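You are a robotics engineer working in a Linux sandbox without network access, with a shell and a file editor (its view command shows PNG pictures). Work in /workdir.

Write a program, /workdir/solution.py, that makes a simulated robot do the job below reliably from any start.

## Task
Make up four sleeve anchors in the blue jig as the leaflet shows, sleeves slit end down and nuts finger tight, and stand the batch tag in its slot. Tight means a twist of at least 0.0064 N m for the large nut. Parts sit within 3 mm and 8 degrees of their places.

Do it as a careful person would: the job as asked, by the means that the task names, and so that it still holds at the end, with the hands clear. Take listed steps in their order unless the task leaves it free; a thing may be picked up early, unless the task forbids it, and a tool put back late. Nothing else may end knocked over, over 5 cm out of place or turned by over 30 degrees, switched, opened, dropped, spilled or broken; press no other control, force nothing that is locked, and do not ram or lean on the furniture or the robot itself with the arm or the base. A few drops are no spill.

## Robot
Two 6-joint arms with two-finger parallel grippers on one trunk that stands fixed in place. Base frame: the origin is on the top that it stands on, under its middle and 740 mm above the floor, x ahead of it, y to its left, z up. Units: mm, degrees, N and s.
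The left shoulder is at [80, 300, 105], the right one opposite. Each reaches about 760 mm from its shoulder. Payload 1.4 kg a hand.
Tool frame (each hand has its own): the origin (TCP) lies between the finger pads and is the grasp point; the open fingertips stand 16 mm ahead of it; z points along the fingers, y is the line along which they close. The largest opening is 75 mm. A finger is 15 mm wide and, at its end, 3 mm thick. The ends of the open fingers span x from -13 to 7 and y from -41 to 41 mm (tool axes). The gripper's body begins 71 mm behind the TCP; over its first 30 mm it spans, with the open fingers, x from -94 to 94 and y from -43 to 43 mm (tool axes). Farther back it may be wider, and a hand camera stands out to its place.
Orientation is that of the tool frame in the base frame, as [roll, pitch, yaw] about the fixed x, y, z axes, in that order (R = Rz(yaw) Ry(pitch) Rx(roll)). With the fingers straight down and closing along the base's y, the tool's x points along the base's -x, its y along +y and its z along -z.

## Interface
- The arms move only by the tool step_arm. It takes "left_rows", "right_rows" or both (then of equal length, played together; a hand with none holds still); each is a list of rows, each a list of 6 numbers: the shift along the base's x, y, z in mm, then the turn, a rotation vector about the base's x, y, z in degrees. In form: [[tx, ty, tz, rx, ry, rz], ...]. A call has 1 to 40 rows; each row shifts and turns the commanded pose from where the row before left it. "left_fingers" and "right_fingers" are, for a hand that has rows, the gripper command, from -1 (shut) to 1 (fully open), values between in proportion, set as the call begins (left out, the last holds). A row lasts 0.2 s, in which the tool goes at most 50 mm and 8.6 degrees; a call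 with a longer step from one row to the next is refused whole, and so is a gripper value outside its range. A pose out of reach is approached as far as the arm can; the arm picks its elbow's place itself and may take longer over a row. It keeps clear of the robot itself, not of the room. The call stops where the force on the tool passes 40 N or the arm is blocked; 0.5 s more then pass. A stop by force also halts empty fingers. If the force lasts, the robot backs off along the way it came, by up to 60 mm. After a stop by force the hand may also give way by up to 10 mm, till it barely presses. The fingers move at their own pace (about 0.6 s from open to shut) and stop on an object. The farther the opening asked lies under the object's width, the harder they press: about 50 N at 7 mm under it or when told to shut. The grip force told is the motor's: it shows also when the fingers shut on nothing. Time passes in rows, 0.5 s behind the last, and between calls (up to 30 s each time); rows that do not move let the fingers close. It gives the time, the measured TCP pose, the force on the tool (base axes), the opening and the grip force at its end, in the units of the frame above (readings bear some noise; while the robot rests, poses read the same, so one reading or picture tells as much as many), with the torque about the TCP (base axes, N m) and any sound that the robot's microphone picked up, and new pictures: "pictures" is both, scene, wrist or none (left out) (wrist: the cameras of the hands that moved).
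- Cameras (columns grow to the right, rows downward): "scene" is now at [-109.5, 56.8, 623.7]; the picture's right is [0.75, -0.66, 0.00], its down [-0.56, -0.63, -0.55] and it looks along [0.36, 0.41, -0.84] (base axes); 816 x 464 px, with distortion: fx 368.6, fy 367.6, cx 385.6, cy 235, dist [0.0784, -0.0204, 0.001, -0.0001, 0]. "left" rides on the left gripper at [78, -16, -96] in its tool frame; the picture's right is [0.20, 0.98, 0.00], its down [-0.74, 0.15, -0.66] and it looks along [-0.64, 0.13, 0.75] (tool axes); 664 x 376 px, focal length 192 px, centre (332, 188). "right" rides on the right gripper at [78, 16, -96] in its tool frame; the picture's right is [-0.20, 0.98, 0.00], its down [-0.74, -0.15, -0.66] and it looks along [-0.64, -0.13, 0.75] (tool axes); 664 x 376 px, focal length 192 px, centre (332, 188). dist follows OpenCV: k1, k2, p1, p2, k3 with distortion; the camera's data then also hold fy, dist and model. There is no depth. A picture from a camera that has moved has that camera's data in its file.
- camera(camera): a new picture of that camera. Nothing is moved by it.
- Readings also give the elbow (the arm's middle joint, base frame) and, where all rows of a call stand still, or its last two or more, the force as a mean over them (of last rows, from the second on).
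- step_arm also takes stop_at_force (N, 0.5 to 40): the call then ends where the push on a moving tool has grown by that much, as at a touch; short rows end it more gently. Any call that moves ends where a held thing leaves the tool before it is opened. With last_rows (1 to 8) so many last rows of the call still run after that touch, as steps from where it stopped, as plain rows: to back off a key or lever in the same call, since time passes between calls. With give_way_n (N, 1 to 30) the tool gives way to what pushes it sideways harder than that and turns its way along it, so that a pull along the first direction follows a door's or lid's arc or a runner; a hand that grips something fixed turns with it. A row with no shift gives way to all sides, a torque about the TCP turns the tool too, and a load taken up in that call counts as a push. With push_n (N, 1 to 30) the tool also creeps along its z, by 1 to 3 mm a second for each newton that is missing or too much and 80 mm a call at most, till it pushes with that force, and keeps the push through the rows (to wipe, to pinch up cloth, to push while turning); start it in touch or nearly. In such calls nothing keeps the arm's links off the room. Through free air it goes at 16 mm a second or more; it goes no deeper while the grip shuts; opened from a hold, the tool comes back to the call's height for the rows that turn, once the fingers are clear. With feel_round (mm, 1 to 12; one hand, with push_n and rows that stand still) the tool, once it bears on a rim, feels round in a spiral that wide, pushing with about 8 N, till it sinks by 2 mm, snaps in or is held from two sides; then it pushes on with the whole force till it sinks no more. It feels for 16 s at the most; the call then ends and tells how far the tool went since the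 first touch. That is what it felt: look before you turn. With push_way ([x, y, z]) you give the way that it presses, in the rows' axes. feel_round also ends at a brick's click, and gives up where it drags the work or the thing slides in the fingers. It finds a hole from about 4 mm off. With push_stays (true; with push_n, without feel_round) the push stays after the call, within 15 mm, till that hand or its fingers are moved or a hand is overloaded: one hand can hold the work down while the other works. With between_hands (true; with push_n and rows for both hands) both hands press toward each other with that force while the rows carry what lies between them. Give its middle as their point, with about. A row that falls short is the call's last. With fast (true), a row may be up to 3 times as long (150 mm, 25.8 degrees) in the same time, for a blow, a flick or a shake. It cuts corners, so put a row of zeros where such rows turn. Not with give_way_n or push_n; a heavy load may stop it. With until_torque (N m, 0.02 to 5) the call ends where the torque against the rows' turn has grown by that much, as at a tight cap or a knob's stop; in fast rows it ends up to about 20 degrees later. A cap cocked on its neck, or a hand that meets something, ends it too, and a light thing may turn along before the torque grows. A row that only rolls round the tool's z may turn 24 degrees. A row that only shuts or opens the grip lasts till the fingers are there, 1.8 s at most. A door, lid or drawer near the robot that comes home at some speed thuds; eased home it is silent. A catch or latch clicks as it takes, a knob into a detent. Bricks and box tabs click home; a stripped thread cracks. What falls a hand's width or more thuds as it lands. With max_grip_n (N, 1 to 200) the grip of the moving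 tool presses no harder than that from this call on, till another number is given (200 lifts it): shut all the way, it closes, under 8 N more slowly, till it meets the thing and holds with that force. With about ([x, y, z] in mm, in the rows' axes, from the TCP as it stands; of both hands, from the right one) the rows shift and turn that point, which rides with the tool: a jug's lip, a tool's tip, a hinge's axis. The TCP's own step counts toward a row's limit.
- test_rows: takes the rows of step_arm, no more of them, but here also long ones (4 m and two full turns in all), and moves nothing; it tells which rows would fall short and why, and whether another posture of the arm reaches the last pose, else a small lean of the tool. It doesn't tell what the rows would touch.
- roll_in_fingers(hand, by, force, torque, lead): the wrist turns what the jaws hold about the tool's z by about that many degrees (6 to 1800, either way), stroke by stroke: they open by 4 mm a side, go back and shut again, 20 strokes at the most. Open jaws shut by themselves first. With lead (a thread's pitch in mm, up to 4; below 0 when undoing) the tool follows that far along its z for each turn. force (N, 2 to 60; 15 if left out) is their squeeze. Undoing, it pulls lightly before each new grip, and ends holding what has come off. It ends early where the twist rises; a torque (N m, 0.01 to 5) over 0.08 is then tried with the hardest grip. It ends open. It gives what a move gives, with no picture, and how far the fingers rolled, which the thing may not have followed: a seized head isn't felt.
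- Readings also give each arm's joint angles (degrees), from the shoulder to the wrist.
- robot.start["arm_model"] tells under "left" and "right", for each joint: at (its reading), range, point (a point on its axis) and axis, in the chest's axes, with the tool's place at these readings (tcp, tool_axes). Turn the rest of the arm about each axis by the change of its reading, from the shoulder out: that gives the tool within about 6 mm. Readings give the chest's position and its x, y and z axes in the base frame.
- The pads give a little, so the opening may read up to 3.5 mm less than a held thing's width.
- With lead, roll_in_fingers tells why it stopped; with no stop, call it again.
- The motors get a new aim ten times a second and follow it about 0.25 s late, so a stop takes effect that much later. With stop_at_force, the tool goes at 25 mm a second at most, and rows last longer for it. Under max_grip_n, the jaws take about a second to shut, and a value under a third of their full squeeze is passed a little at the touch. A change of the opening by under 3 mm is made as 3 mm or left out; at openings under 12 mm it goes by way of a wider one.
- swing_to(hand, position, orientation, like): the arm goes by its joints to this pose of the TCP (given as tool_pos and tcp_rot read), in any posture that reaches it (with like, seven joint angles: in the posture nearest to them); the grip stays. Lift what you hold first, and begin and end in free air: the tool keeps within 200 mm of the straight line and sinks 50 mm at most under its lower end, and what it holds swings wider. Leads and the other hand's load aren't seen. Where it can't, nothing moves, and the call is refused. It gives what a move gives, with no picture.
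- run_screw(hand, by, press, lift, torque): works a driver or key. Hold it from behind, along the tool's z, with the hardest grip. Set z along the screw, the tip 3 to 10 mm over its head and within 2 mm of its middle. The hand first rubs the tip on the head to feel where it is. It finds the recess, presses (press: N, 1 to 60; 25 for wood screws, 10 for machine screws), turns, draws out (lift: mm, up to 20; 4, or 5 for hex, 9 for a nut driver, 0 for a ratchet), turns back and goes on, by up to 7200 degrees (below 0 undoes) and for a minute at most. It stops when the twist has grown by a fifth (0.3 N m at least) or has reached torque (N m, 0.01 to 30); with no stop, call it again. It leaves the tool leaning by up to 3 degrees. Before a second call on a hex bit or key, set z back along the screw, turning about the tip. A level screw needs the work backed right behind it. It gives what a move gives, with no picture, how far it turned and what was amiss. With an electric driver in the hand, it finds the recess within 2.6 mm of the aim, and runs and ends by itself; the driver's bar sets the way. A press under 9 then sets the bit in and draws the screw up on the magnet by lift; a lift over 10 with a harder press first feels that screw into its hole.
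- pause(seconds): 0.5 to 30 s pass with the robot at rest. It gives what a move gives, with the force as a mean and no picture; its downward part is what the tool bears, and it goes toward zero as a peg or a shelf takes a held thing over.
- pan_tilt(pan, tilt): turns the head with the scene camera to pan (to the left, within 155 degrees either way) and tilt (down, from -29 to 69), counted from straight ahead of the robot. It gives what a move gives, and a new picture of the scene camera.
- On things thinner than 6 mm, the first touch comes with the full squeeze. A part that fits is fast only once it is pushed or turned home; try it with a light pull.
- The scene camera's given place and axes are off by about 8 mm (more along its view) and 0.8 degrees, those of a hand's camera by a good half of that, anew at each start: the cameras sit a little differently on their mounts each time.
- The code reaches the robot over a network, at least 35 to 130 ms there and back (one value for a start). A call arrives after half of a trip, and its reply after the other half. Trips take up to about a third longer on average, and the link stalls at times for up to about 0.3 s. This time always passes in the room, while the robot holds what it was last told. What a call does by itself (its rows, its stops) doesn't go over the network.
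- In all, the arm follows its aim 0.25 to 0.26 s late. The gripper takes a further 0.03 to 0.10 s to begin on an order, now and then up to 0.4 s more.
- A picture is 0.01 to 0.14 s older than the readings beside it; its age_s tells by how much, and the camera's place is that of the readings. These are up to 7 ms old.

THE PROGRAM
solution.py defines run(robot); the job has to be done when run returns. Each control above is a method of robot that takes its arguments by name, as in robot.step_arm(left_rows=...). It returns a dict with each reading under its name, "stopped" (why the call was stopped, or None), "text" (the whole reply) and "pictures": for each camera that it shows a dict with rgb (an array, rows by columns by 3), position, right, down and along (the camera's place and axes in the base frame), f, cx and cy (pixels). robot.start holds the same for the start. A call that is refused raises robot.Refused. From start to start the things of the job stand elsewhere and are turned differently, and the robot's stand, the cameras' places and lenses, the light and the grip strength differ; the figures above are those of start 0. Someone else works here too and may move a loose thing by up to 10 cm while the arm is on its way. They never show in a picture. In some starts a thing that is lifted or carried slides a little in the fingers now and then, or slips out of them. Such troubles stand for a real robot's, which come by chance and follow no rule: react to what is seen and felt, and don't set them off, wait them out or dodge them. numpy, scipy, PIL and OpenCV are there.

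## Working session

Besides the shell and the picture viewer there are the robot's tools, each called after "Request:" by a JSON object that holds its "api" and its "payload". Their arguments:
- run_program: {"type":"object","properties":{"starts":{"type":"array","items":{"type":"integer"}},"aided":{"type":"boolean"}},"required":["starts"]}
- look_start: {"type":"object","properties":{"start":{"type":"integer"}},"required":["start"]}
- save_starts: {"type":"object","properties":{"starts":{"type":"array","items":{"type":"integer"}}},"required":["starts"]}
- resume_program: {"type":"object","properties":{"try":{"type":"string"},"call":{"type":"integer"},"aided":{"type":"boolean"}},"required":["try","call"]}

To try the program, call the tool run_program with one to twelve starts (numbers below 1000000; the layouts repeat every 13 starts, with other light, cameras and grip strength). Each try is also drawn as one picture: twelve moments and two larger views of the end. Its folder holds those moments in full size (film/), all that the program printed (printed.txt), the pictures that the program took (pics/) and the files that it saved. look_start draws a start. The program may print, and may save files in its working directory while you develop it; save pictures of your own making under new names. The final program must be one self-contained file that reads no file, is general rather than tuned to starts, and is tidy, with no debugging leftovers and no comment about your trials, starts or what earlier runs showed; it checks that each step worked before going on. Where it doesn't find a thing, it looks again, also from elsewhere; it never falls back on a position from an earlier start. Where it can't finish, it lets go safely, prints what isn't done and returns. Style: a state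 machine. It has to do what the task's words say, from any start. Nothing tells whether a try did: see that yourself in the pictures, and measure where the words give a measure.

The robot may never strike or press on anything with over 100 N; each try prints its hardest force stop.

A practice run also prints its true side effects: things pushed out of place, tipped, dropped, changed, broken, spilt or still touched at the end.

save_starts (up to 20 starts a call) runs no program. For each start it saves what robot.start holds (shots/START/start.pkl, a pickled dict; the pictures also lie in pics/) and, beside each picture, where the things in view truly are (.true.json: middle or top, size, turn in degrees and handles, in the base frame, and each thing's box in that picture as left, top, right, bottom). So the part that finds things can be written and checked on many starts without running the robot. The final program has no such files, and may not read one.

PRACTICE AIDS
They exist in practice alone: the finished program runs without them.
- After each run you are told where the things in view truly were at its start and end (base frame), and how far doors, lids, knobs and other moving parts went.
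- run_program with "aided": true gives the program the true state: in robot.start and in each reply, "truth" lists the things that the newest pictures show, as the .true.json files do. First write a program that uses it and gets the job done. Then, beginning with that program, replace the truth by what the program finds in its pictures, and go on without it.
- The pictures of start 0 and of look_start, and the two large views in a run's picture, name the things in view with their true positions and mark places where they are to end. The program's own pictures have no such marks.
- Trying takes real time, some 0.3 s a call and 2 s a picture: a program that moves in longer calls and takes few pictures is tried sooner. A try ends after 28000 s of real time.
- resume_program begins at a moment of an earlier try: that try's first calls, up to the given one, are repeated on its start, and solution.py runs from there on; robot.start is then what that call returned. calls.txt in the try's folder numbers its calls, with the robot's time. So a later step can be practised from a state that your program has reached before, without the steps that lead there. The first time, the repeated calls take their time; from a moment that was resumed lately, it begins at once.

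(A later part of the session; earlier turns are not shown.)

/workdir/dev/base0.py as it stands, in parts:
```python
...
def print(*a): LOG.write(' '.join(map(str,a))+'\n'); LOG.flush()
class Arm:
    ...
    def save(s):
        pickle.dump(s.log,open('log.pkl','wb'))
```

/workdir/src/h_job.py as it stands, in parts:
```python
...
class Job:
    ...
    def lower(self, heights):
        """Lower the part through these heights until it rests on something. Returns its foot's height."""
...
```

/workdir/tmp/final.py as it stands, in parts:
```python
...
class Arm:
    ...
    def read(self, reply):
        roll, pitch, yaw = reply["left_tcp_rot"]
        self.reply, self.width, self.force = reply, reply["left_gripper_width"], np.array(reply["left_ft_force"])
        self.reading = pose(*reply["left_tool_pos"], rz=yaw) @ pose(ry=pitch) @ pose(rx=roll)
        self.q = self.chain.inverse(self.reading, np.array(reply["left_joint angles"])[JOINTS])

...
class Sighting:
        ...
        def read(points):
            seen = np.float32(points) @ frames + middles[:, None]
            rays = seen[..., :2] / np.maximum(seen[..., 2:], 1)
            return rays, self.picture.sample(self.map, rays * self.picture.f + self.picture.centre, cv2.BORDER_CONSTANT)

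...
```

View /workdir/runs/039_start104/film.png

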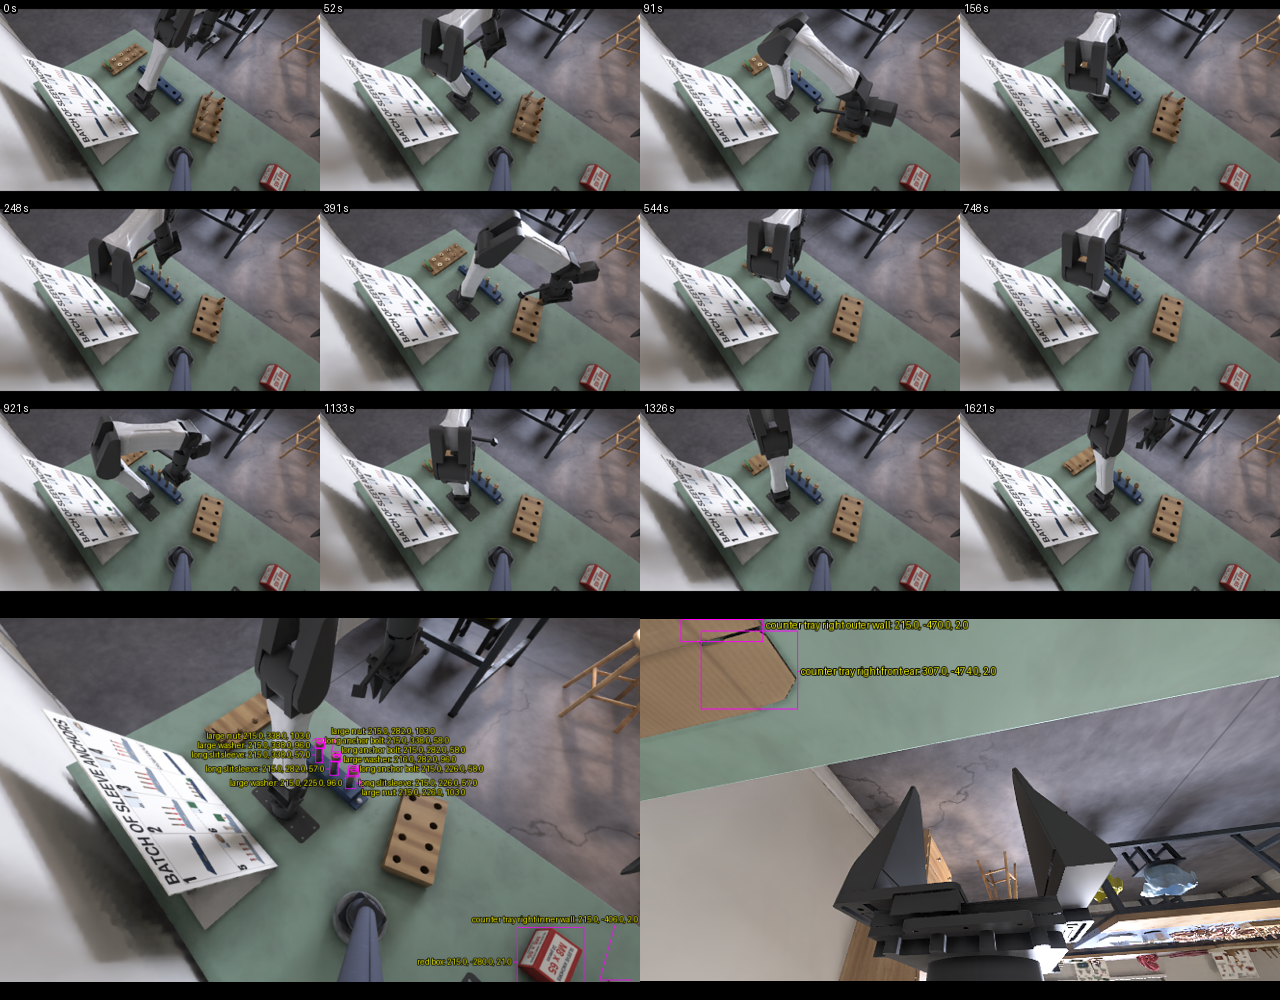

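```bash
cd /workdir; cat > dev/ends.py <<'P'
import sys,glob,re
from PIL import Image,ImageDraw
runs=sys.argv[1:]
W,H=664,376
sheet=Image.new('RGB',(2*W,H*len(runs)))
for i,r in enumerate(runs):
    fs=sorted(glob.glob(r+'/pics/*_left.png'),key=lambda f:int(re.findall(r'(\d+)_left',f)[0]))
    for j,f in enumerate(fs[-2:]):
        im=Image.open(f).convert('RGB'); ImageDraw.Draw(im).text((4,4),f,fill=(255,255,0)); sheet.paste(im,(j*W,i*H))
sheet.save('tmp/a.png')
P
python3 dev/ends.py runs/039_start10[4-7]
```

```text
(no output)
```

View /workdir/tmp/a.png

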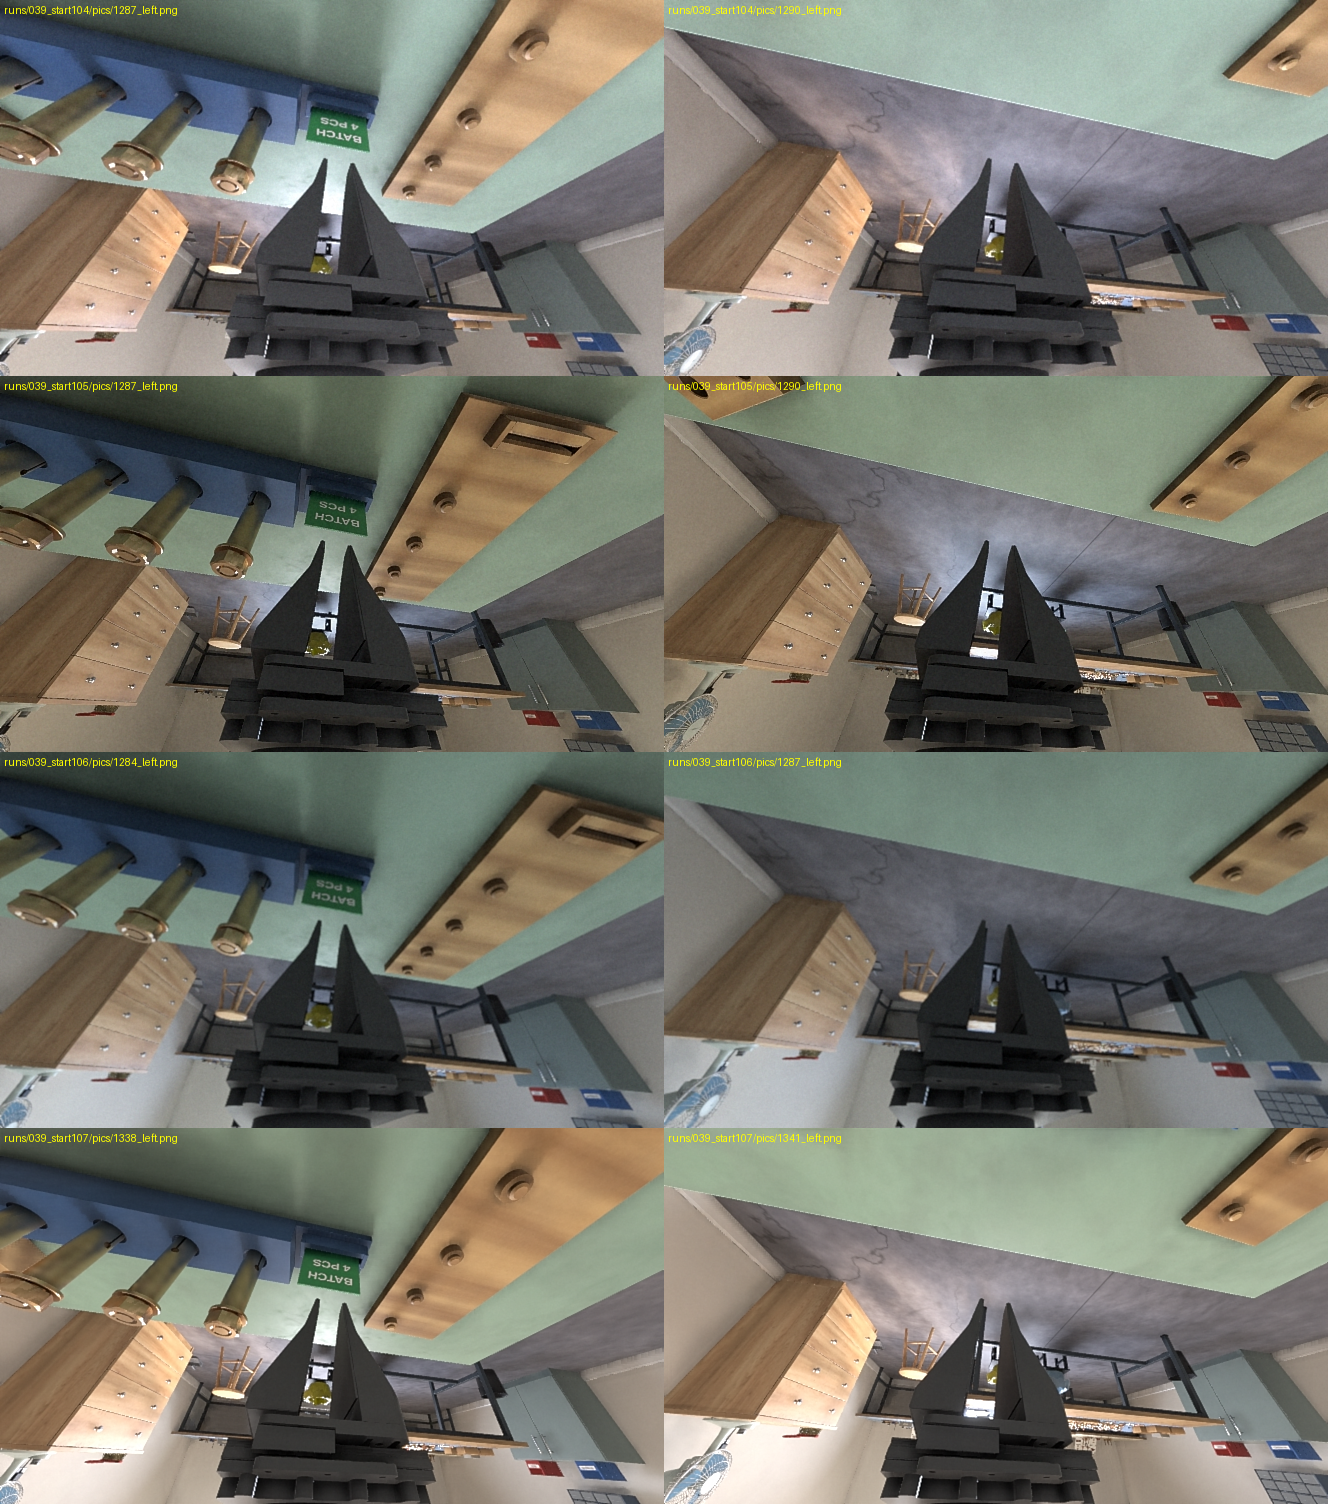

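```bash
cd /workdir; head -5 runs/039_start107/calls.txt | cut -c1-200; python3 - <<'P'
import re
for s in (104,105,106,107):
    L=open(f'/workdir/runs/039_start{s}/calls.txt').read().splitlines()
    from collections import Counter
    print(s,len(L),Counter(l.split()[1] if len(l.split())>1 else '' for l in L).most_common(4))
    print([l[:150] for l in L if 'stop' in l.lower() and 'stop_at_force' not in l][:10])
P
```

```text
1 2.8 s step_arm
2 4.8 s step_arm
3 8.6 s step_arm
4 13.1 s step_arm
5 15.9 s step_arm
104 1226 [('80.1', 2), ('175.5', 2), ('222.5', 2), ('277.6', 2)]
[]
105 1225 [('1128.0', 2), ('2.9', 1), ('4.9', 1), ('8.7', 1)]
[]
106 1220 [('31.7', 2), ('78.9', 2), ('277.9', 2), ('329.6', 2)]
[]
107 1275 [('31.4', 2), ('220.9', 2), ('272.9', 2), ('424.6', 2)]
[]
```

Request:
{"api": "run_program", "payload": {"starts": [108,109,110,111,112,113]}}

```text
start 108: the program ran to its end; ended at 1733 s after 1618 calls; force stops 0; side effects: none; picture: runs/040_start108/film.png
truly, at the start (base frame, mm): long anchor bolt middle [317.0, -90.0, 58.0], turned 81.0 degrees; long slit sleeve middle [308.0, -149.0, 46.0], turned 91.0 degrees; large washer middle [293.0, 465.0, 24.0], turned 89.0 degrees; long anchor bolt middle [262.0, -81.0, 58.0], turned 81.0 degrees; long slit sleeve middle [252.0, -140.0, 46.0], turned 56.0 degrees; long anchor bolt middle [207.0, -71.0, 58.0], turned 81.0 degrees; long slit sleeve middle [197.0, -131.0, 46.0], turned 116.0 degrees; large washer middle [181.0, 468.0, 24.0], turned 89.0 degrees; long anchor bolt middle [152.0, -62.0, 58.0], turned 81.0 degrees; long slit sleeve middle [142.0, -122.0, 46.0], turned 81.0 degrees; large washer middle [125.0, 469.0, 24.0], turned 89.0 degrees; batch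 tag middle [68.0, 499.0, 42.0], turned 89.0 degrees; large nut middle [294.0, 521.0, 19.0], turned 89.0 degrees; large nut middle [238.0, 523.0, 19.0], turned 102.0 degrees; large nut middle [182.0, 524.0, 19.0], turned 115.0 degrees; large nut middle [126.0, 525.0, 19.0], turned 128.0 degrees
truly, at the end (base frame, mm): long anchor bolt middle [165.0, 76.0, 58.0], turned 7.0 degrees; long slit sleeve middle [165.0, 76.0, 57.0], turned 35.0 degrees; large washer middle [165.0, 76.0, 96.0], turned -132.0 degrees; long slit sleeve middle [165.0, 244.0, 57.0], turned 106.0 degrees; large washer middle [166.0, 244.0, 96.0], turned -27.0 degrees; long anchor bolt middle [165.0, 132.0, 58.0], turned 21.0 degrees; long slit sleeve middle [165.0, 131.0, 57.0], turned 108.0 degrees; large washer middle [165.0, 131.0, 96.0], turned -59.0 degrees; long slit sleeve middle [165.0, 188.0, 57.0], turned 77.0 degrees; large washer middle [165.0, 188.0, 96.0], turned -128.0 degrees; batch tag middle [155.0, 310.0, 36.0], turned 90.0 degrees; large nut middle [165.0, 76.0, 103.0], turned 53.0 degrees; large nut middle [165.0, 244.0, 103.0], turned 90.0 degrees; large nut middle [165.0, 132.0, 103.0], turned 59.0 degrees; large nut middle [165.0, 188.0, 103.0], turned 70.0 degrees; drilled bolt holder middle [229.0, -105.0, 17.0], turned 80.0 degrees

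start 109: the program ran to its end; ended at 1598 s after 1186 calls; force stops 0; side effects: none; picture: runs/040_start109/film.png
truly, at the start (base frame, mm): long anchor bolt middle [358.0, 35.0, 58.0], turned 96.0 degrees; long slit sleeve middle [364.0, -25.0, 46.0], turned 106.0 degrees; large washer middle [253.0, 547.0, 24.0], turned 101.0 degrees; long anchor bolt middle [302.0, 29.0, 58.0], turned 96.0 degrees; long slit sleeve middle [308.0, -30.0, 46.0], turned 71.0 degrees; large washer middle [198.0, 536.0, 24.0], turned 101.0 degrees; long anchor bolt middle [246.0, 24.0, 58.0], turned 96.0 degrees; long slit sleeve middle [252.0, -36.0, 46.0], turned 131.0 degrees; large washer middle [143.0, 526.0, 24.0], turned 101.0 degrees; long anchor bolt middle [191.0, 18.0, 58.0], turned 96.0 degrees; long slit sleeve middle [197.0, -42.0, 46.0], turned 96.0 degrees; large washer middle [88.0, 515.0, 24.0], turned 101.0 degrees; batch tag middle [26.0, 531.0, 42.0], turned 101.0 degrees; large nut middle [242.0, 602.0, 19.0], turned 101.0 degrees; large nut middle [187.0, 591.0, 19.0], turned 114.0 degrees; large nut middle [132.0, 580.0, 19.0], turned 127.0 degrees
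truly, at the end (base frame, mm): long anchor bolt middle [215.0, 226.0, 58.0], turned 48.0 degrees; long slit sleeve middle [215.0, 226.0, 57.0], turned 148.0 degrees; large washer middle [215.0, 226.0, 96.0], turned 32.0 degrees; long slit sleeve middle [215.0, 394.0, 57.0], turned 57.0 degrees; large washer middle [216.0, 394.0, 96.0], turned 65.0 degrees; long slit sleeve middle [215.0, 282.0, 57.0], turned -168.0 degrees; large washer middle [216.0, 282.0, 96.0], turned 18.0 degrees; long anchor bolt middle [215.0, 338.0, 58.0], turned 21.0 degrees; long slit sleeve middle [215.0, 338.0, 57.0], turned 123.0 degrees; large washer middle [215.0, 338.0, 96.0], turned 69.0 degrees; large nut middle [215.0, 226.0, 103.0], turned 95.0 degrees; large nut middle [215.0, 394.0, 103.0], turned 151.0 degrees; large nut middle [215.0, 282.0, 103.0], turned 114.0 degrees; large nut middle [215.0, 338.0, 103.0], turned 134.0 degrees; red box middle [215.0, -280.0, 21.0], turned -176.0 degrees; counter tray right front ear middle [307.0, -474.0, 2.0], turned to 0.0 degrees (shut 90.0, open 0.0)
truly, parts that move: counter tray right front ear turns from 90 (shut) to 0 (open) degrees: 0 at the start, 0 to 0 on the way, 0 at the end

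start 110: the program ran to its end; ended at 1687 s after 1236 calls; force stops 0; side effects: none; picture: runs/040_start110/film.png
truly, at the start (base frame, mm): long anchor bolt middle [287.0, -99.0, 58.0], turned 72.0 degrees; long slit sleeve middle [269.0, -157.0, 46.0], turned 82.0 degrees; long anchor bolt middle [234.0, -82.0, 58.0], turned 72.0 degrees; long slit sleeve middle [215.0, -139.0, 46.0], turned 47.0 degrees; large washer middle [195.0, 447.0, 24.0], turned 85.0 degrees; long anchor bolt middle [180.0, -65.0, 58.0], turned 72.0 degrees; long slit sleeve middle [162.0, -122.0, 46.0], turned 107.0 degrees; large washer middle [140.0, 453.0, 24.0], turned 85.0 degrees; long anchor bolt middle [127.0, -48.0, 58.0], turned 72.0 degrees; long slit sleeve middle [109.0, -105.0, 46.0], turned 72.0 degrees; large washer middle [84.0, 458.0, 24.0], turned 85.0 degrees; batch tag middle [29.0, 491.0, 42.0], turned 85.0 degrees; large nut middle [256.0, 498.0, 19.0], turned 85.0 degrees; large nut middle [201.0, 503.0, 19.0], turned 98.0 degrees; large nut middle [145.0, 508.0, 19.0], turned 111.0 degrees; large nut middle [89.0, 514.0, 19.0], turned 124.0 degrees
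truly, at the end (base frame, mm): long slit sleeve middle [215.0, 126.0, 57.0], turned 72.0 degrees; large washer middle [216.0, 126.0, 96.0], turned -67.0 degrees; long slit sleeve middle [215.0, 294.0, 57.0], turned -17.0 degrees; large washer middle [216.0, 294.0, 96.0], turned -101.0 degrees; long slit sleeve middle [215.0, 182.0, 57.0], turned 129.0 degrees; large washer middle [216.0, 182.0, 96.0], turned -80.0 degrees; long slit sleeve middle [215.0, 238.0, 57.0], turned -2.0 degrees; large washer middle [216.0, 238.0, 96.0], turned 149.0 degrees; batch tag middle [205.0, 360.0, 36.0], turned 90.0 degrees; large nut middle [215.0, 126.0, 103.0], turned 73.0 degrees; large nut middle [215.0, 294.0, 103.0], turned -61.0 degrees; large nut middle [215.0, 182.0, 103.0], turned 84.0 degrees; large nut middle [215.0, 238.0, 103.0], turned -81.0 degrees; red box middle [215.0, -380.0, 21.0], turned -176.0 degrees; drilled bolt holder middle [198.0, -102.0, 17.0], turned 72.0 degrees; counter tray right inner wall middle [215.0, -506.0, 2.0], turned to 0.0 degrees (shut 90.0, open 0.0)
truly, parts that move: counter tray right inner wall turns from 90 (shut) to 0 (open) degrees: 0 at the start, 0 to 0 on the way, 0 at the end

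start 111: the program ran to its end; ended at 1759 s after 1238 calls; force stops 0; side effects: none; picture: runs/040_start111/film.png
truly, at the start (base frame, mm): long anchor bolt middle [289.0, 32.0, 58.0], turned 87.0 degrees; long slit sleeve middle [286.0, -28.0, 46.0], turned 97.0 degrees; large washer middle [284.0, 590.0, 24.0], turned 111.0 degrees; long anchor bolt middle [233.0, 35.0, 58.0], turned 87.0 degrees; long slit sleeve middle [231.0, -25.0, 46.0], turned 62.0 degrees; large washer middle [231.0, 570.0, 24.0], turned 111.0 degrees; long anchor bolt middle [177.0, 37.0, 58.0], turned 87.0 degrees; long slit sleeve middle [175.0, -23.0, 46.0], turned 122.0 degrees; large washer middle [179.0, 549.0, 24.0], turned 111.0 degrees; long anchor bolt middle [121.0, 40.0, 58.0], turned 87.0 degrees; long slit sleeve middle [119.0, -20.0, 46.0], turned 87.0 degrees; large washer middle [127.0, 529.0, 24.0], turned 111.0 degrees; batch tag middle [63.0, 534.0, 42.0], turned 111.0 degrees; large nut middle [263.0, 642.0, 19.0], turned 111.0 degrees; large nut middle [211.0, 622.0, 19.0], turned 124.0 degrees; large nut middle [159.0, 602.0, 19.0], turned 137.0 degrees
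truly, at the end (base frame, mm): long anchor bolt middle [215.0, 226.0, 58.0], turned 48.0 degrees; long slit sleeve middle [215.0, 226.0, 57.0], turned -133.0 degrees; large washer middle [215.0, 225.0, 96.0], turned 139.0 degrees; long anchor bolt middle [215.0, 394.0, 58.0], turned 23.0 degrees; long slit sleeve middle [216.0, 394.0, 57.0], turned 59.0 degrees; large washer middle [216.0, 394.0, 96.0], turned 68.0 degrees; long anchor bolt middle [215.0, 282.0, 58.0], turned 76.0 degrees; long slit sleeve middle [215.0, 282.0, 57.0], turned -174.0 degrees; large washer middle [215.0, 282.0, 96.0], turned 28.0 degrees; long anchor bolt middle [215.0, 338.0, 58.0], turned 22.0 degrees; long slit sleeve middle [215.0, 338.0, 57.0], turned 95.0 degrees; large washer middle [216.0, 338.0, 96.0], turned 81.0 degrees; large nut middle [215.0, 226.0, 103.0], turned 96.0 degrees; large nut middle [215.0, 394.0, 103.0], turned -150.0 degrees; large nut middle [215.0, 282.0, 103.0], turned 174.0 degrees; large nut middle [215.0, 338.0, 103.0], turned -167.0 degrees

start 112: the program ran to its end; ended at 1710 s after 1208 calls; force stops 0; side effects: none; picture: runs/040_start112/film.png
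truly, at the start (base frame, mm): long anchor bolt middle [323.0, 21.0, 58.0], turned 123.0 degrees; long slit sleeve middle [356.0, -29.0, 46.0], turned 133.0 degrees; large washer middle [195.0, 462.0, 24.0], turned 58.0 degrees; long anchor bolt middle [276.0, -10.0, 58.0], turned 123.0 degrees; long slit sleeve middle [309.0, -60.0, 46.0], turned 98.0 degrees; large washer middle [147.0, 491.0, 24.0], turned 58.0 degrees; long anchor bolt middle [230.0, -41.0, 58.0], turned 123.0 degrees; long slit sleeve middle [263.0, -91.0, 46.0], turned 158.0 degrees; large washer middle [99.0, 521.0, 24.0], turned 58.0 degrees; long anchor bolt middle [183.0, -71.0, 58.0], turned 123.0 degrees; long slit sleeve middle [216.0, -122.0, 46.0], turned 123.0 degrees; large washer middle [52.0, 550.0, 24.0], turned 58.0 degrees; batch tag middle [17.0, 604.0, 42.0], turned 58.0 degrees; large nut middle [224.0, 509.0, 19.0], turned 58.0 degrees; large nut middle [177.0, 539.0, 19.0], turned 71.0 degrees; large nut middle [129.0, 568.0, 19.0], turned 84.0 degrees
truly, at the end (base frame, mm): long slit sleeve middle [215.0, 294.0, 57.0], turned 153.0 degrees; large washer middle [216.0, 238.0, 96.0], turned -40.0 degrees; long slit sleeve middle [215.0, 238.0, 57.0], turned 97.0 degrees; large washer middle [215.0, 182.0, 96.0], turned -87.0 degrees; long anchor bolt middle [215.0, 182.0, 58.0], turned 85.0 degrees; long slit sleeve middle [215.0, 182.0, 57.0], turned 148.0 degrees; large washer middle [215.0, 293.0, 96.0], turned -100.0 degrees; long anchor bolt middle [215.0, 126.0, 58.0], turned 76.0 degrees; long slit sleeve middle [215.0, 126.0, 57.0], turned 103.0 degrees; large washer middle [215.0, 125.0, 96.0], turned -96.0 degrees; batch tag middle [205.0, 360.0, 36.0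], turned 90.0 degrees; large nut middle [215.0, 238.0, 103.0], turned 97.0 degrees; large nut middle [215.0, 182.0, 103.0], turned 80.0 degrees; large nut middle [215.0, 294.0, 103.0], turned 118.0 degrees; large nut middle [215.0, 126.0, 103.0], turned 69.0 degrees; red box middle [215.0, -380.0, 21.0], turned -176.0 degrees

start 113: the program ran to its end; ended at 1720 s after 1258 calls; force stops 0; side effects: none; picture: runs/040_start113/film.png
truly, at the start (base frame, mm): long anchor bolt middle [315.0, 175.0, 58.0], turned 125.0 degrees; long slit sleeve middle [349.0, 126.0, 46.0], turned 135.0 degrees; large washer middle [315.0, 630.0, 24.0], turned 122.0 degrees; long anchor bolt middle [269.0, 143.0, 58.0], turned 125.0 degrees; long slit sleeve middle [303.0, 94.0, 46.0], turned 100.0 degrees; large washer middle [268.0, 601.0, 24.0], turned 122.0 degrees; long anchor bolt middle [222.0, 112.0, 58.0], turned 125.0 degrees; long slit sleeve middle [256.0, 62.0, 46.0], turned 160.0 degrees; large washer middle [220.0, 571.0, 24.0], turned 122.0 degrees; long anchor bolt middle [176.0, 80.0, 58.0], turned 125.0 degrees; long slit sleeve middle [210.0, 30.0, 46.0], turned 125.0 degrees; large washer middle [172.0, 542.0, 24.0], turned 122.0 degrees; batch tag middle [108.0, 535.0, 42.0], turned 122.0 degrees; large nut middle [286.0, 678.0, 19.0], turned 122.0 degrees; large nut middle [238.0, 648.0, 19.0], turned 135.0 degrees; large nut middle [190.0, 619.0, 19.0], turned 148.0 degrees
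truly, at the end (base frame, mm): long slit sleeve middle [215.0, 226.0, 57.0], turned 114.0 degrees; large washer middle [216.0, 226.0, 96.0], turned -2.0 degrees; long slit sleeve middle [215.0, 394.0, 57.0], turned 76.0 degrees; long slit sleeve middle [216.0, 338.0, 57.0], turned 167.0 degrees; large washer middle [216.0, 282.0, 96.0], turned 70.0 degrees; long slit sleeve middle [215.0, 282.0, 57.0], turned -140.0 degrees; large washer middle [216.0, 339.0, 96.0], turned 110.0 degrees; large nut middle [215.0, 226.0, 103.0], turned 153.0 degrees; large nut middle [215.0, 394.0, 103.0], turned -149.0 degrees; large nut middle [215.0, 282.0, 103.0], turned 172.0 degrees; large nut middle [215.0, 338.0, 103.0], turned -167.0 degrees; red box middle [215.0, -280.0, 21.0], turned -176.0 degrees; counter tray right front ear middle [307.0, -474.0, 2.0], turned to 0.0 degrees (shut 90.0, open 0.0); counter tray right inner wall middle [215.0, -406.0, 2.0], turned to 0.0 degrees (shut 90.0, open 0.0); counter tray right wall top middle [215.0, -438.0, 2.0], turned to 0.0 degrees (shut 90.0, open 0.0); counter tray right outer wall middle [215.0, -470.0, 2.0], turned to 0.0 degrees (shut 90.0, open 0.0)
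truly, parts that move: counter tray right front ear turns from 90 (shut) to 0 (open) degrees: 0 at the start, 0 to 0 on the way, 0 at the end; counter tray right inner wall turns from 90 (shut) to 0 (open) degrees: 0 at the start, 0 to 0 on the way, 0 at the end; counter tray right wall top turns from 90 (shut) to 0 (open) degrees: 0 at the start, 0 to 0 on the way, 0 at the end; counter tray right outer wall turns from 90 (shut) to 0 (open) degrees: 0 at the start, 0 to 0 on the way, 0 at the end
```

```bash
cd /workdir; for s in 108 109 110 111 112 113; do echo == $s; cat runs/040_start$s/printed.txt; done; cat > dev/ends.py <<'P'
import sys,glob,re
from PIL import Image,ImageDraw
runs=sys.argv[1:]
W,H=664,376
sheet=Image.new('RGB',(2*W,H*((len(runs)+1)//2)))
for i,r in enumerate(runs):
    fs=sorted(glob.glob(r+'/pics/*_left.png'),key=lambda f:int(re.findall(r'(\d+)_left',f)[0]))
    f=fs[-2]
    im=Image.open(f).convert('RGB'); ImageDraw.Draw(im).text((4,4),f,fill=(255,255,0)); sheet.paste(im,(i%2*W,i//2*H))
sheet.save('tmp/a.png')
P
python3 dev/ends.py runs/040_start1*
```

```text
== 108
== 109
== 110
== 111
== 112
== 113
```

View /workdir/tmp/a.png

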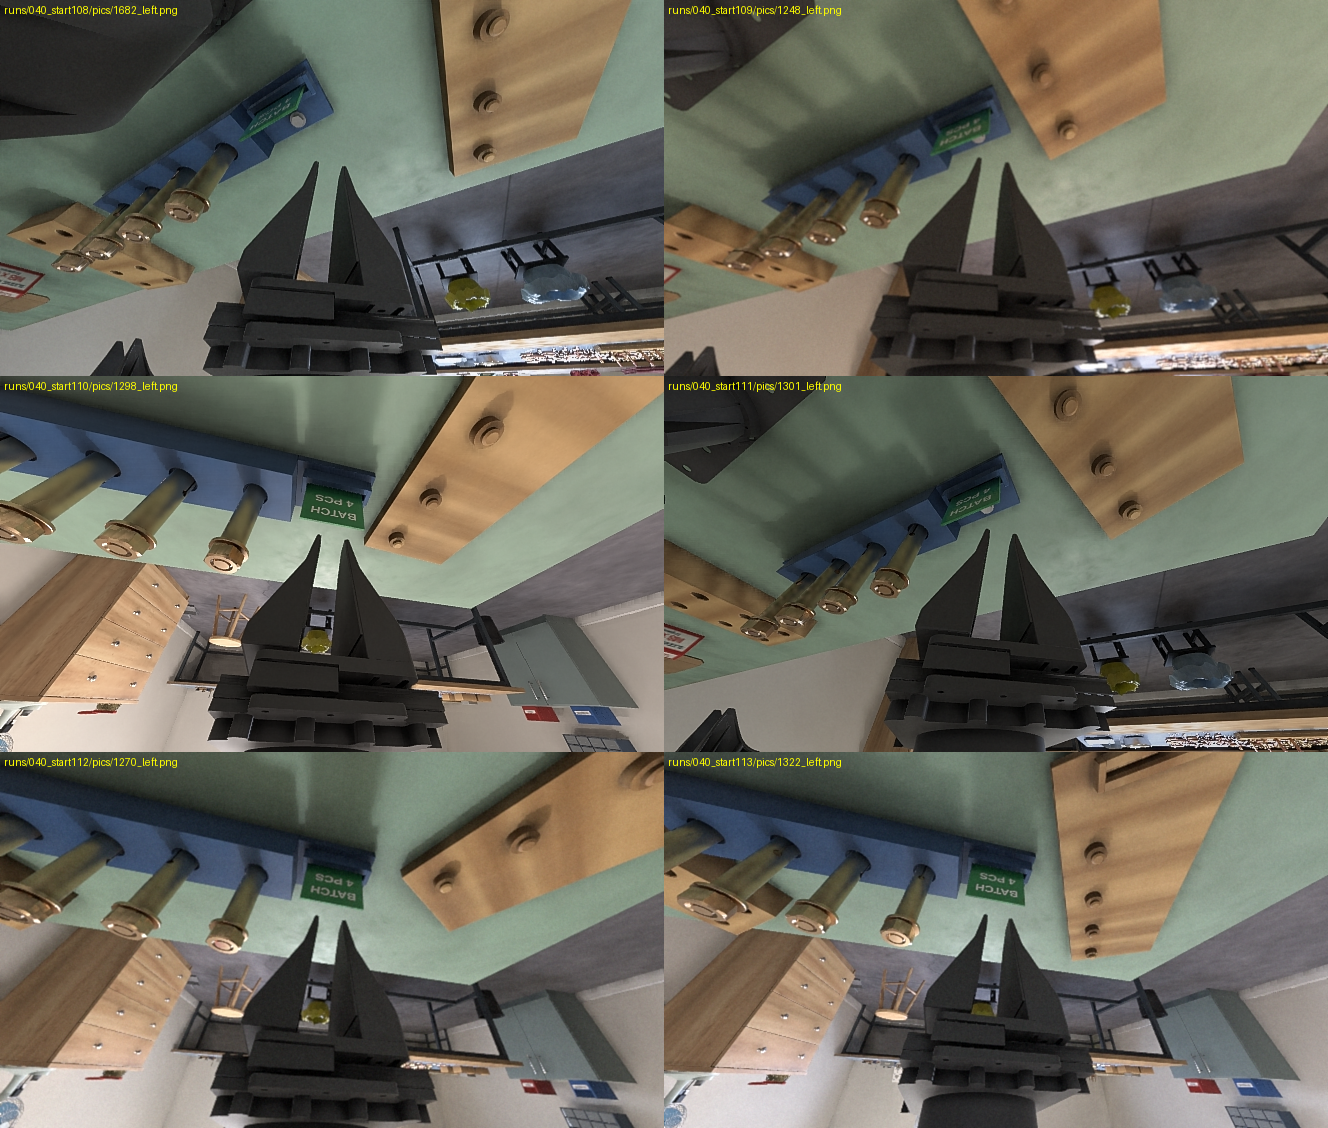

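```bash
cd /workdir; python3 - <<'P'
import glob,re
from collections import Counter
for r in sorted(glob.glob('runs/039*')+glob.glob('runs/040*')):
    L=[l.split() for l in open(r+'/calls.txt').read().splitlines()]
    ns=sorted(int(re.findall(r'(\d+)_left',f)[0]) for f in glob.glob(r+'/pics/*_left.png'))
    print(r,Counter(l[3] for l in L if len(l)>3),len(ns),'pics', [l for l in L if len(l)>4][:3])
    if r[-3:] in('104','107','108','113','110','111'): print('   ',ns)
P
ls runs/040_start108; cat dev/pics.py
```

```text
runs/039_start104 Counter({'step_arm': 1166, 'test_rows': 60}) 161 pics []
    [0, 2, 3, 5, 6, 8, 9, 11, 13, 16, 21, 26, 29, 31, 37, 53, 54, 58, 62, 68, 70, 72, 78, 95, 96, 100, 103, 107, 109, 111, 114, 131, 132, 136, 140, 144, 146, 147, 153, 171, 172, 176, 180, 187, 189, 190, 194, 214, 215, 219, 222, 226, 228, 230, 235, 253, 254, 257, 262, 268, 270, 272, 277, 297, 298, 301, 306, 310, 312, 313, 318, 338, 339, 343, 346, 349, 351, 352, 355, 367, 368, 371, 375, 378, 381, 382, 386, 400, 401, 405, 408, 411, 413, 414, 419, 433, 434, 437, 441, 447, 449, 451, 456, 472, 473, 476, 479, 484, 487, 489, 490, 493, 513, 517, 572, 669, 677, 680, 683, 686, 690, 692, 693, 698, 707, 711, 766, 863, 870, 873, 876, 879, 882, 884, 885, 888, 895, 899, 955, 1050, 1057, 1061, 1064, 1068, 1071, 1073, 1074, 1079, 1087, 1091, 1146, 1243, 1250, 1253, 1256, 1260, 1262, 1263, 1268, 1287, 1290]
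runs/039_start105 Counter({'step_arm': 1165, 'test_rows': 60}) 161 pics []
runs/039_start106 Counter({'step_arm': 1152, 'test_rows': 68}) 169 pics []
runs/039_start107 Counter({'step_arm': 1213, 'test_rows': 62}) 161 pics []
    [0, 2, 3, 5, 6, 8, 9, 11, 13, 18, 23, 28, 31, 33, 39, 55, 56, 60, 65, 69, 71, 73, 79, 98, 99, 103, 108, 113, 116, 117, 123, 140, 141, 144, 148, 152, 155, 156, 162, 177, 178, 181, 185, 190, 193, 194, 199, 218, 219, 222, 226, 229, 231, 232, 238, 256, 257, 260, 264, 269, 271, 272, 275, 297, 299, 302, 305, 310, 312, 313, 318, 336, 337, 340, 344, 348, 350, 351, 356, 373, 374, 377, 380, 385, 387, 388, 393, 446, 447, 450, 453, 456, 458, 459, 464, 480, 481, 484, 488, 492, 495, 496, 501, 517, 518, 522, 525, 528, 531, 533, 534, 539, 551, 555, 611, 709, 719, 722, 725, 728, 731, 733, 734, 739, 749, 753, 808, 902, 911, 915, 918, 922, 926, 928, 929, 933, 944, 948, 1006, 1101, 1109, 1112, 1115, 1118, 1122, 1124, 1125, 1130, 1141, 1145, 1199, 1295, 1303, 1307, 1310, 1313, 1315, 1316, 1319, 1338, 1341]
runs/040_start108 Counter({'step_arm': 1194, 'test_rows': 424}) 170 pics []
    [0, 2, 3, 5, 6, 8, 9, 11, 13, 16, 20, 28, 30, 32, 38, 55, 57, 61, 65, 69, 71, 73, 79, 95, 96, 102, 106, 111, 125, 127, 132, 151, 152, 156, 160, 165, 167, 169, 174, 188, 190, 194, 198, 203, 205, 206, 212, 232, 233, 237, 241, 247, 250, 251, 254, 272, 273, 601, 605, 611, 616, 617, 622, 652, 653, 656, 659, 662, 665, 666, 669, 688, 689, 693, 696, 700, 702, 703, 708, 728, 729, 732, 736, 742, 744, 746, 751, 767, 768, 772, 776, 780, 783, 784, 788, 800, 801, 804, 808, 811, 813, 814, 819, 833, 834, 837, 840, 843, 846, 848, 850, 854, 865, 869, 924, 1020, 1029, 1032, 1035, 1038, 1041, 1043, 1044, 1048, 1058, 1062, 1117, 1213, 1220, 1223, 1227, 1230, 1236, 1238, 1240, 1243, 1245, 1247, 1250, 1254, 1258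, 1263, 1265, 1266, 1271, 1281, 1285, 1342, 1437, 1444, 1447, 1450, 1454, 1457, 1459, 1460, 1463, 1471, 1476, 1529, 1626, 1635, 1653, 1656, 1660, 1662, 1663, 1667, 1682, 1686]
runs/040_start109 Counter({'step_arm': 1125, 'test_rows': 61}) 162 pics []
runs/040_start110 Counter({'step_arm': 1173, 'test_rows': 63}) 162 pics []
    [0, 2, 3, 5, 6, 8, 9, 11, 12, 14, 17, 21, 29, 31, 33, 38, 53, 54, 58, 63, 68, 70, 72, 78, 94, 95, 99, 104, 108, 112, 114, 116, 130, 132, 135, 138, 145, 147, 148, 154, 171, 172, 176, 179, 185, 187, 188, 190, 211, 212, 215, 219, 222, 224, 226, 229, 248, 249, 252, 257, 260, 263, 264, 270, 289, 290, 293, 295, 299, 301, 302, 307, 327, 328, 333, 336, 339, 341, 342, 344, 365, 366, 371, 375, 379, 381, 382, 385, 398, 399, 402, 405, 408, 410, 411, 415, 428, 429, 432, 435, 440, 442, 443, 445, 456, 457, 460, 463, 467, 470, 472, 473, 475, 485, 490, 546, 663, 672, 675, 678, 681, 686, 688, 689, 694, 702, 706, 761, 859, 868, 871, 874, 878, 881, 883, 884, 886, 894, 899, 953, 1071, 1079, 1082, 1085, 1089, 1092, 1094, 1095, 1100, 1111, 1116, 1169, 1263, 1270, 1273, 1276, 1279, 1281, 1282, 1284, 1298, 1302]
runs/040_start111 Counter({'step_arm': 1167, 'test_rows': 71}) 171 pics []
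    [0, 2, 3, 5, 6, 8, 9, 11, 13, 16, 21, 25, 28, 30, 36, 55, 56, 60, 64, 68, 70, 72, 78, 93, 94, 98, 101, 105, 107, 109, 114, 129, 130, 134, 138, 142, 144, 145, 151, 169, 170, 174, 177, 180, 183, 184, 190, 211, 212, 216, 220, 223, 225, 227, 232, 252, 253, 257, 260, 263, 265, 267, 271, 293, 294, 297, 302, 306, 308, 309, 315, 332, 333, 337, 341, 347, 349, 350, 355, 367, 368, 371, 375, 381, 383, 384, 389, 401, 402, 405, 408, 412, 414, 415, 418, 430, 431, 434, 437, 440, 442, 444, 448, 464, 465, 468, 471, 476, 480, 482, 483, 488, 495, 500, 557, 654, 661, 664, 667, 670, 676, 678, 681, 684, 686, 688, 691, 694, 697, 701, 703, 705, 709, 717, 721, 778, 875, 885, 888, 891, 895, 900, 902, 903, 905, 913, 917, 975, 1069, 1076, 1079, 1082, 1087, 1091, 1093, 1094, 1097, 1108, 1112, 1168, 1262, 1269, 1273, 1277, 1280, 1282, 1283, 1286, 1299, 1301, 1304]
runs/040_start112 Counter({'step_arm': 1148, 'test_rows': 60}) 161 pics []
runs/040_start113 Counter({'step_arm': 1197, 'test_rows': 61}) 164 pics []
    [0, 2, 3, 5, 6, 8, 9, 11, 13, 16, 20, 24, 27, 29, 35, 50, 51, 55, 59, 66, 68, 70, 76, 94, 95, 99, 104, 107, 110, 111, 117, 135, 136, 140, 143, 147, 149, 150, 154, 168, 169, 173, 177, 181, 183, 184, 186, 205, 206, 209, 213, 216, 218, 220, 223, 244, 245, 249, 253, 256, 258, 260, 265, 286, 287, 290, 294, 298, 300, 301, 306, 328, 329, 333, 337, 343, 345, 346, 350, 388, 389, 391, 417, 418, 421, 424, 427, 430, 431, 433, 444, 445, 448, 452, 455, 457, 458, 461, 474, 475, 478, 481, 485, 487, 488, 490, 503, 504, 507, 510, 514, 519, 522, 523, 528, 537, 541, 599, 696, 703, 706, 709, 713, 717, 719, 720, 725, 735, 739, 795, 890, 897, 900, 903, 907, 910, 912, 913, 919, 930, 934, 989, 1085, 1093, 1096, 1099, 1103, 1109, 1112, 1113, 1117, 1124, 1129, 1183, 1278, 1286, 1289, 1293, 1298, 1300, 1301, 1303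, 1322, 1325]
calls.txt
film
film.png
pics
printed.txt
solution.py
import sys,cv2,numpy as np,glob,os
run=sys.argv[1]; a,b=int(sys.argv[2]),int(sys.argv[3]); sc=float(sys.argv[4]) if len(sys.argv)>4 else 0.75
fs=[f for f in sorted(glob.glob(run+'/pics/*_left.png')) if a<=int(os.path.basename(f).split('_')[0])<=b]
ims=[]
for f in fs:
    im=cv2.resize(cv2.imread(f),None,fx=sc,fy=sc,interpolation=cv2.INTER_AREA if sc<1 else cv2.INTER_CUBIC)
    cv2.putText(im,os.path.basename(f)[:3],(5,18),0,0.6,(0,255,255),2); ims.append(im)
c=max(1,int(1600//ims[0].shape[1]))
while len(ims)%c: ims.append(ims[0]*0)
cv2.imwrite('tmp/a.png',np.vstack([np.hstack(ims[i:i+c]) for i in range(0,len(ims),c)]))
print(len(fs))
```

```bash
cd /workdir; python3 dev/pics.py runs/040_start108 1220 1271 0.6; cp tmp/a.png tmp/b.png; python3 dev/pics.py runs/040_start111 661 709 0.6; cp tmp/a.png tmp/c.png; python3 - <<'P'
import glob,re
for r in ['runs/039_start106','runs/040_start109']:
    print(sorted(int(re.findall(r'(\d+)_left',f)[0]) for f in glob.glob(r+'/pics/*_left.png')))
P
```

```text
17
17
[0, 2, 3, 5, 6, 8, 9, 11, 13, 16, 20, 24, 27, 29, 34, 49, 50, 54, 58, 62, 64, 66, 72, 91, 93, 97, 101, 105, 108, 110, 115, 132, 133, 137, 140, 144, 146, 148, 151, 165, 166, 170, 173, 178, 180, 181, 186, 206, 207, 211, 214, 217, 219, 221, 224, 245, 246, 250, 253, 258, 260, 262, 264, 284, 285, 288, 293, 296, 298, 299, 303, 321, 322, 326, 329, 334, 336, 337, 343, 355, 356, 359, 362, 366, 368, 369, 374, 393, 394, 397, 401, 404, 406, 408, 412, 423, 424, 427, 430, 435, 437, 438, 440, 453, 454, 458, 461, 464, 467, 469, 470, 474, 482, 486, 542, 638, 647, 650, 653, 657, 662, 664, 666, 669, 676, 680, 736, 833, 841, 844, 848, 850, 852, 856, 858, 860, 863, 866, 870, 873, 875, 876, 878, 889, 902, 906, 960, 1054, 1062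, 1065, 1068, 1070, 1073, 1076, 1077, 1079, 1088, 1092, 1148, 1243, 1250, 1253, 1257, 1263, 1265, 1266, 1269, 1284, 1287]
[0, 2, 3, 5, 6, 8, 9, 11, 13, 16, 20, 26, 29, 31, 37, 53, 55, 59, 63, 67, 69, 71, 74, 92, 93, 97, 100, 105, 107, 109, 113, 130, 131, 135, 138, 142, 144, 146, 151, 165, 166, 170, 173, 176, 179, 180, 183, 202, 203, 206, 210, 213, 215, 217, 219, 238, 239, 242, 246, 251, 253, 255, 260, 279, 280, 283, 288, 292, 294, 295, 301, 321, 322, 326, 330, 336, 338, 339, 344, 357, 358, 361, 364, 368, 370, 371, 373, 387, 389, 392, 396, 402, 404, 405, 407, 420, 421, 424, 427, 431, 433, 435, 440, 451, 452, 455, 458, 463, 469, 471, 472, 476, 484, 489, 543, 637, 645, 648, 651, 654, 657, 659, 660, 662, 672, 677, 733, 827, 834, 838, 841, 845, 848, 850, 851, 853, 861, 865, 923, 1016, 1024, 1027, 1030, 1033, 1038, 1040, 1041, 1044, 1053, 1057, 1112, 1207, 1217, 1220, 1224, 1228, 1230, 1231, 1233, 1246, 1248, 1251]
```

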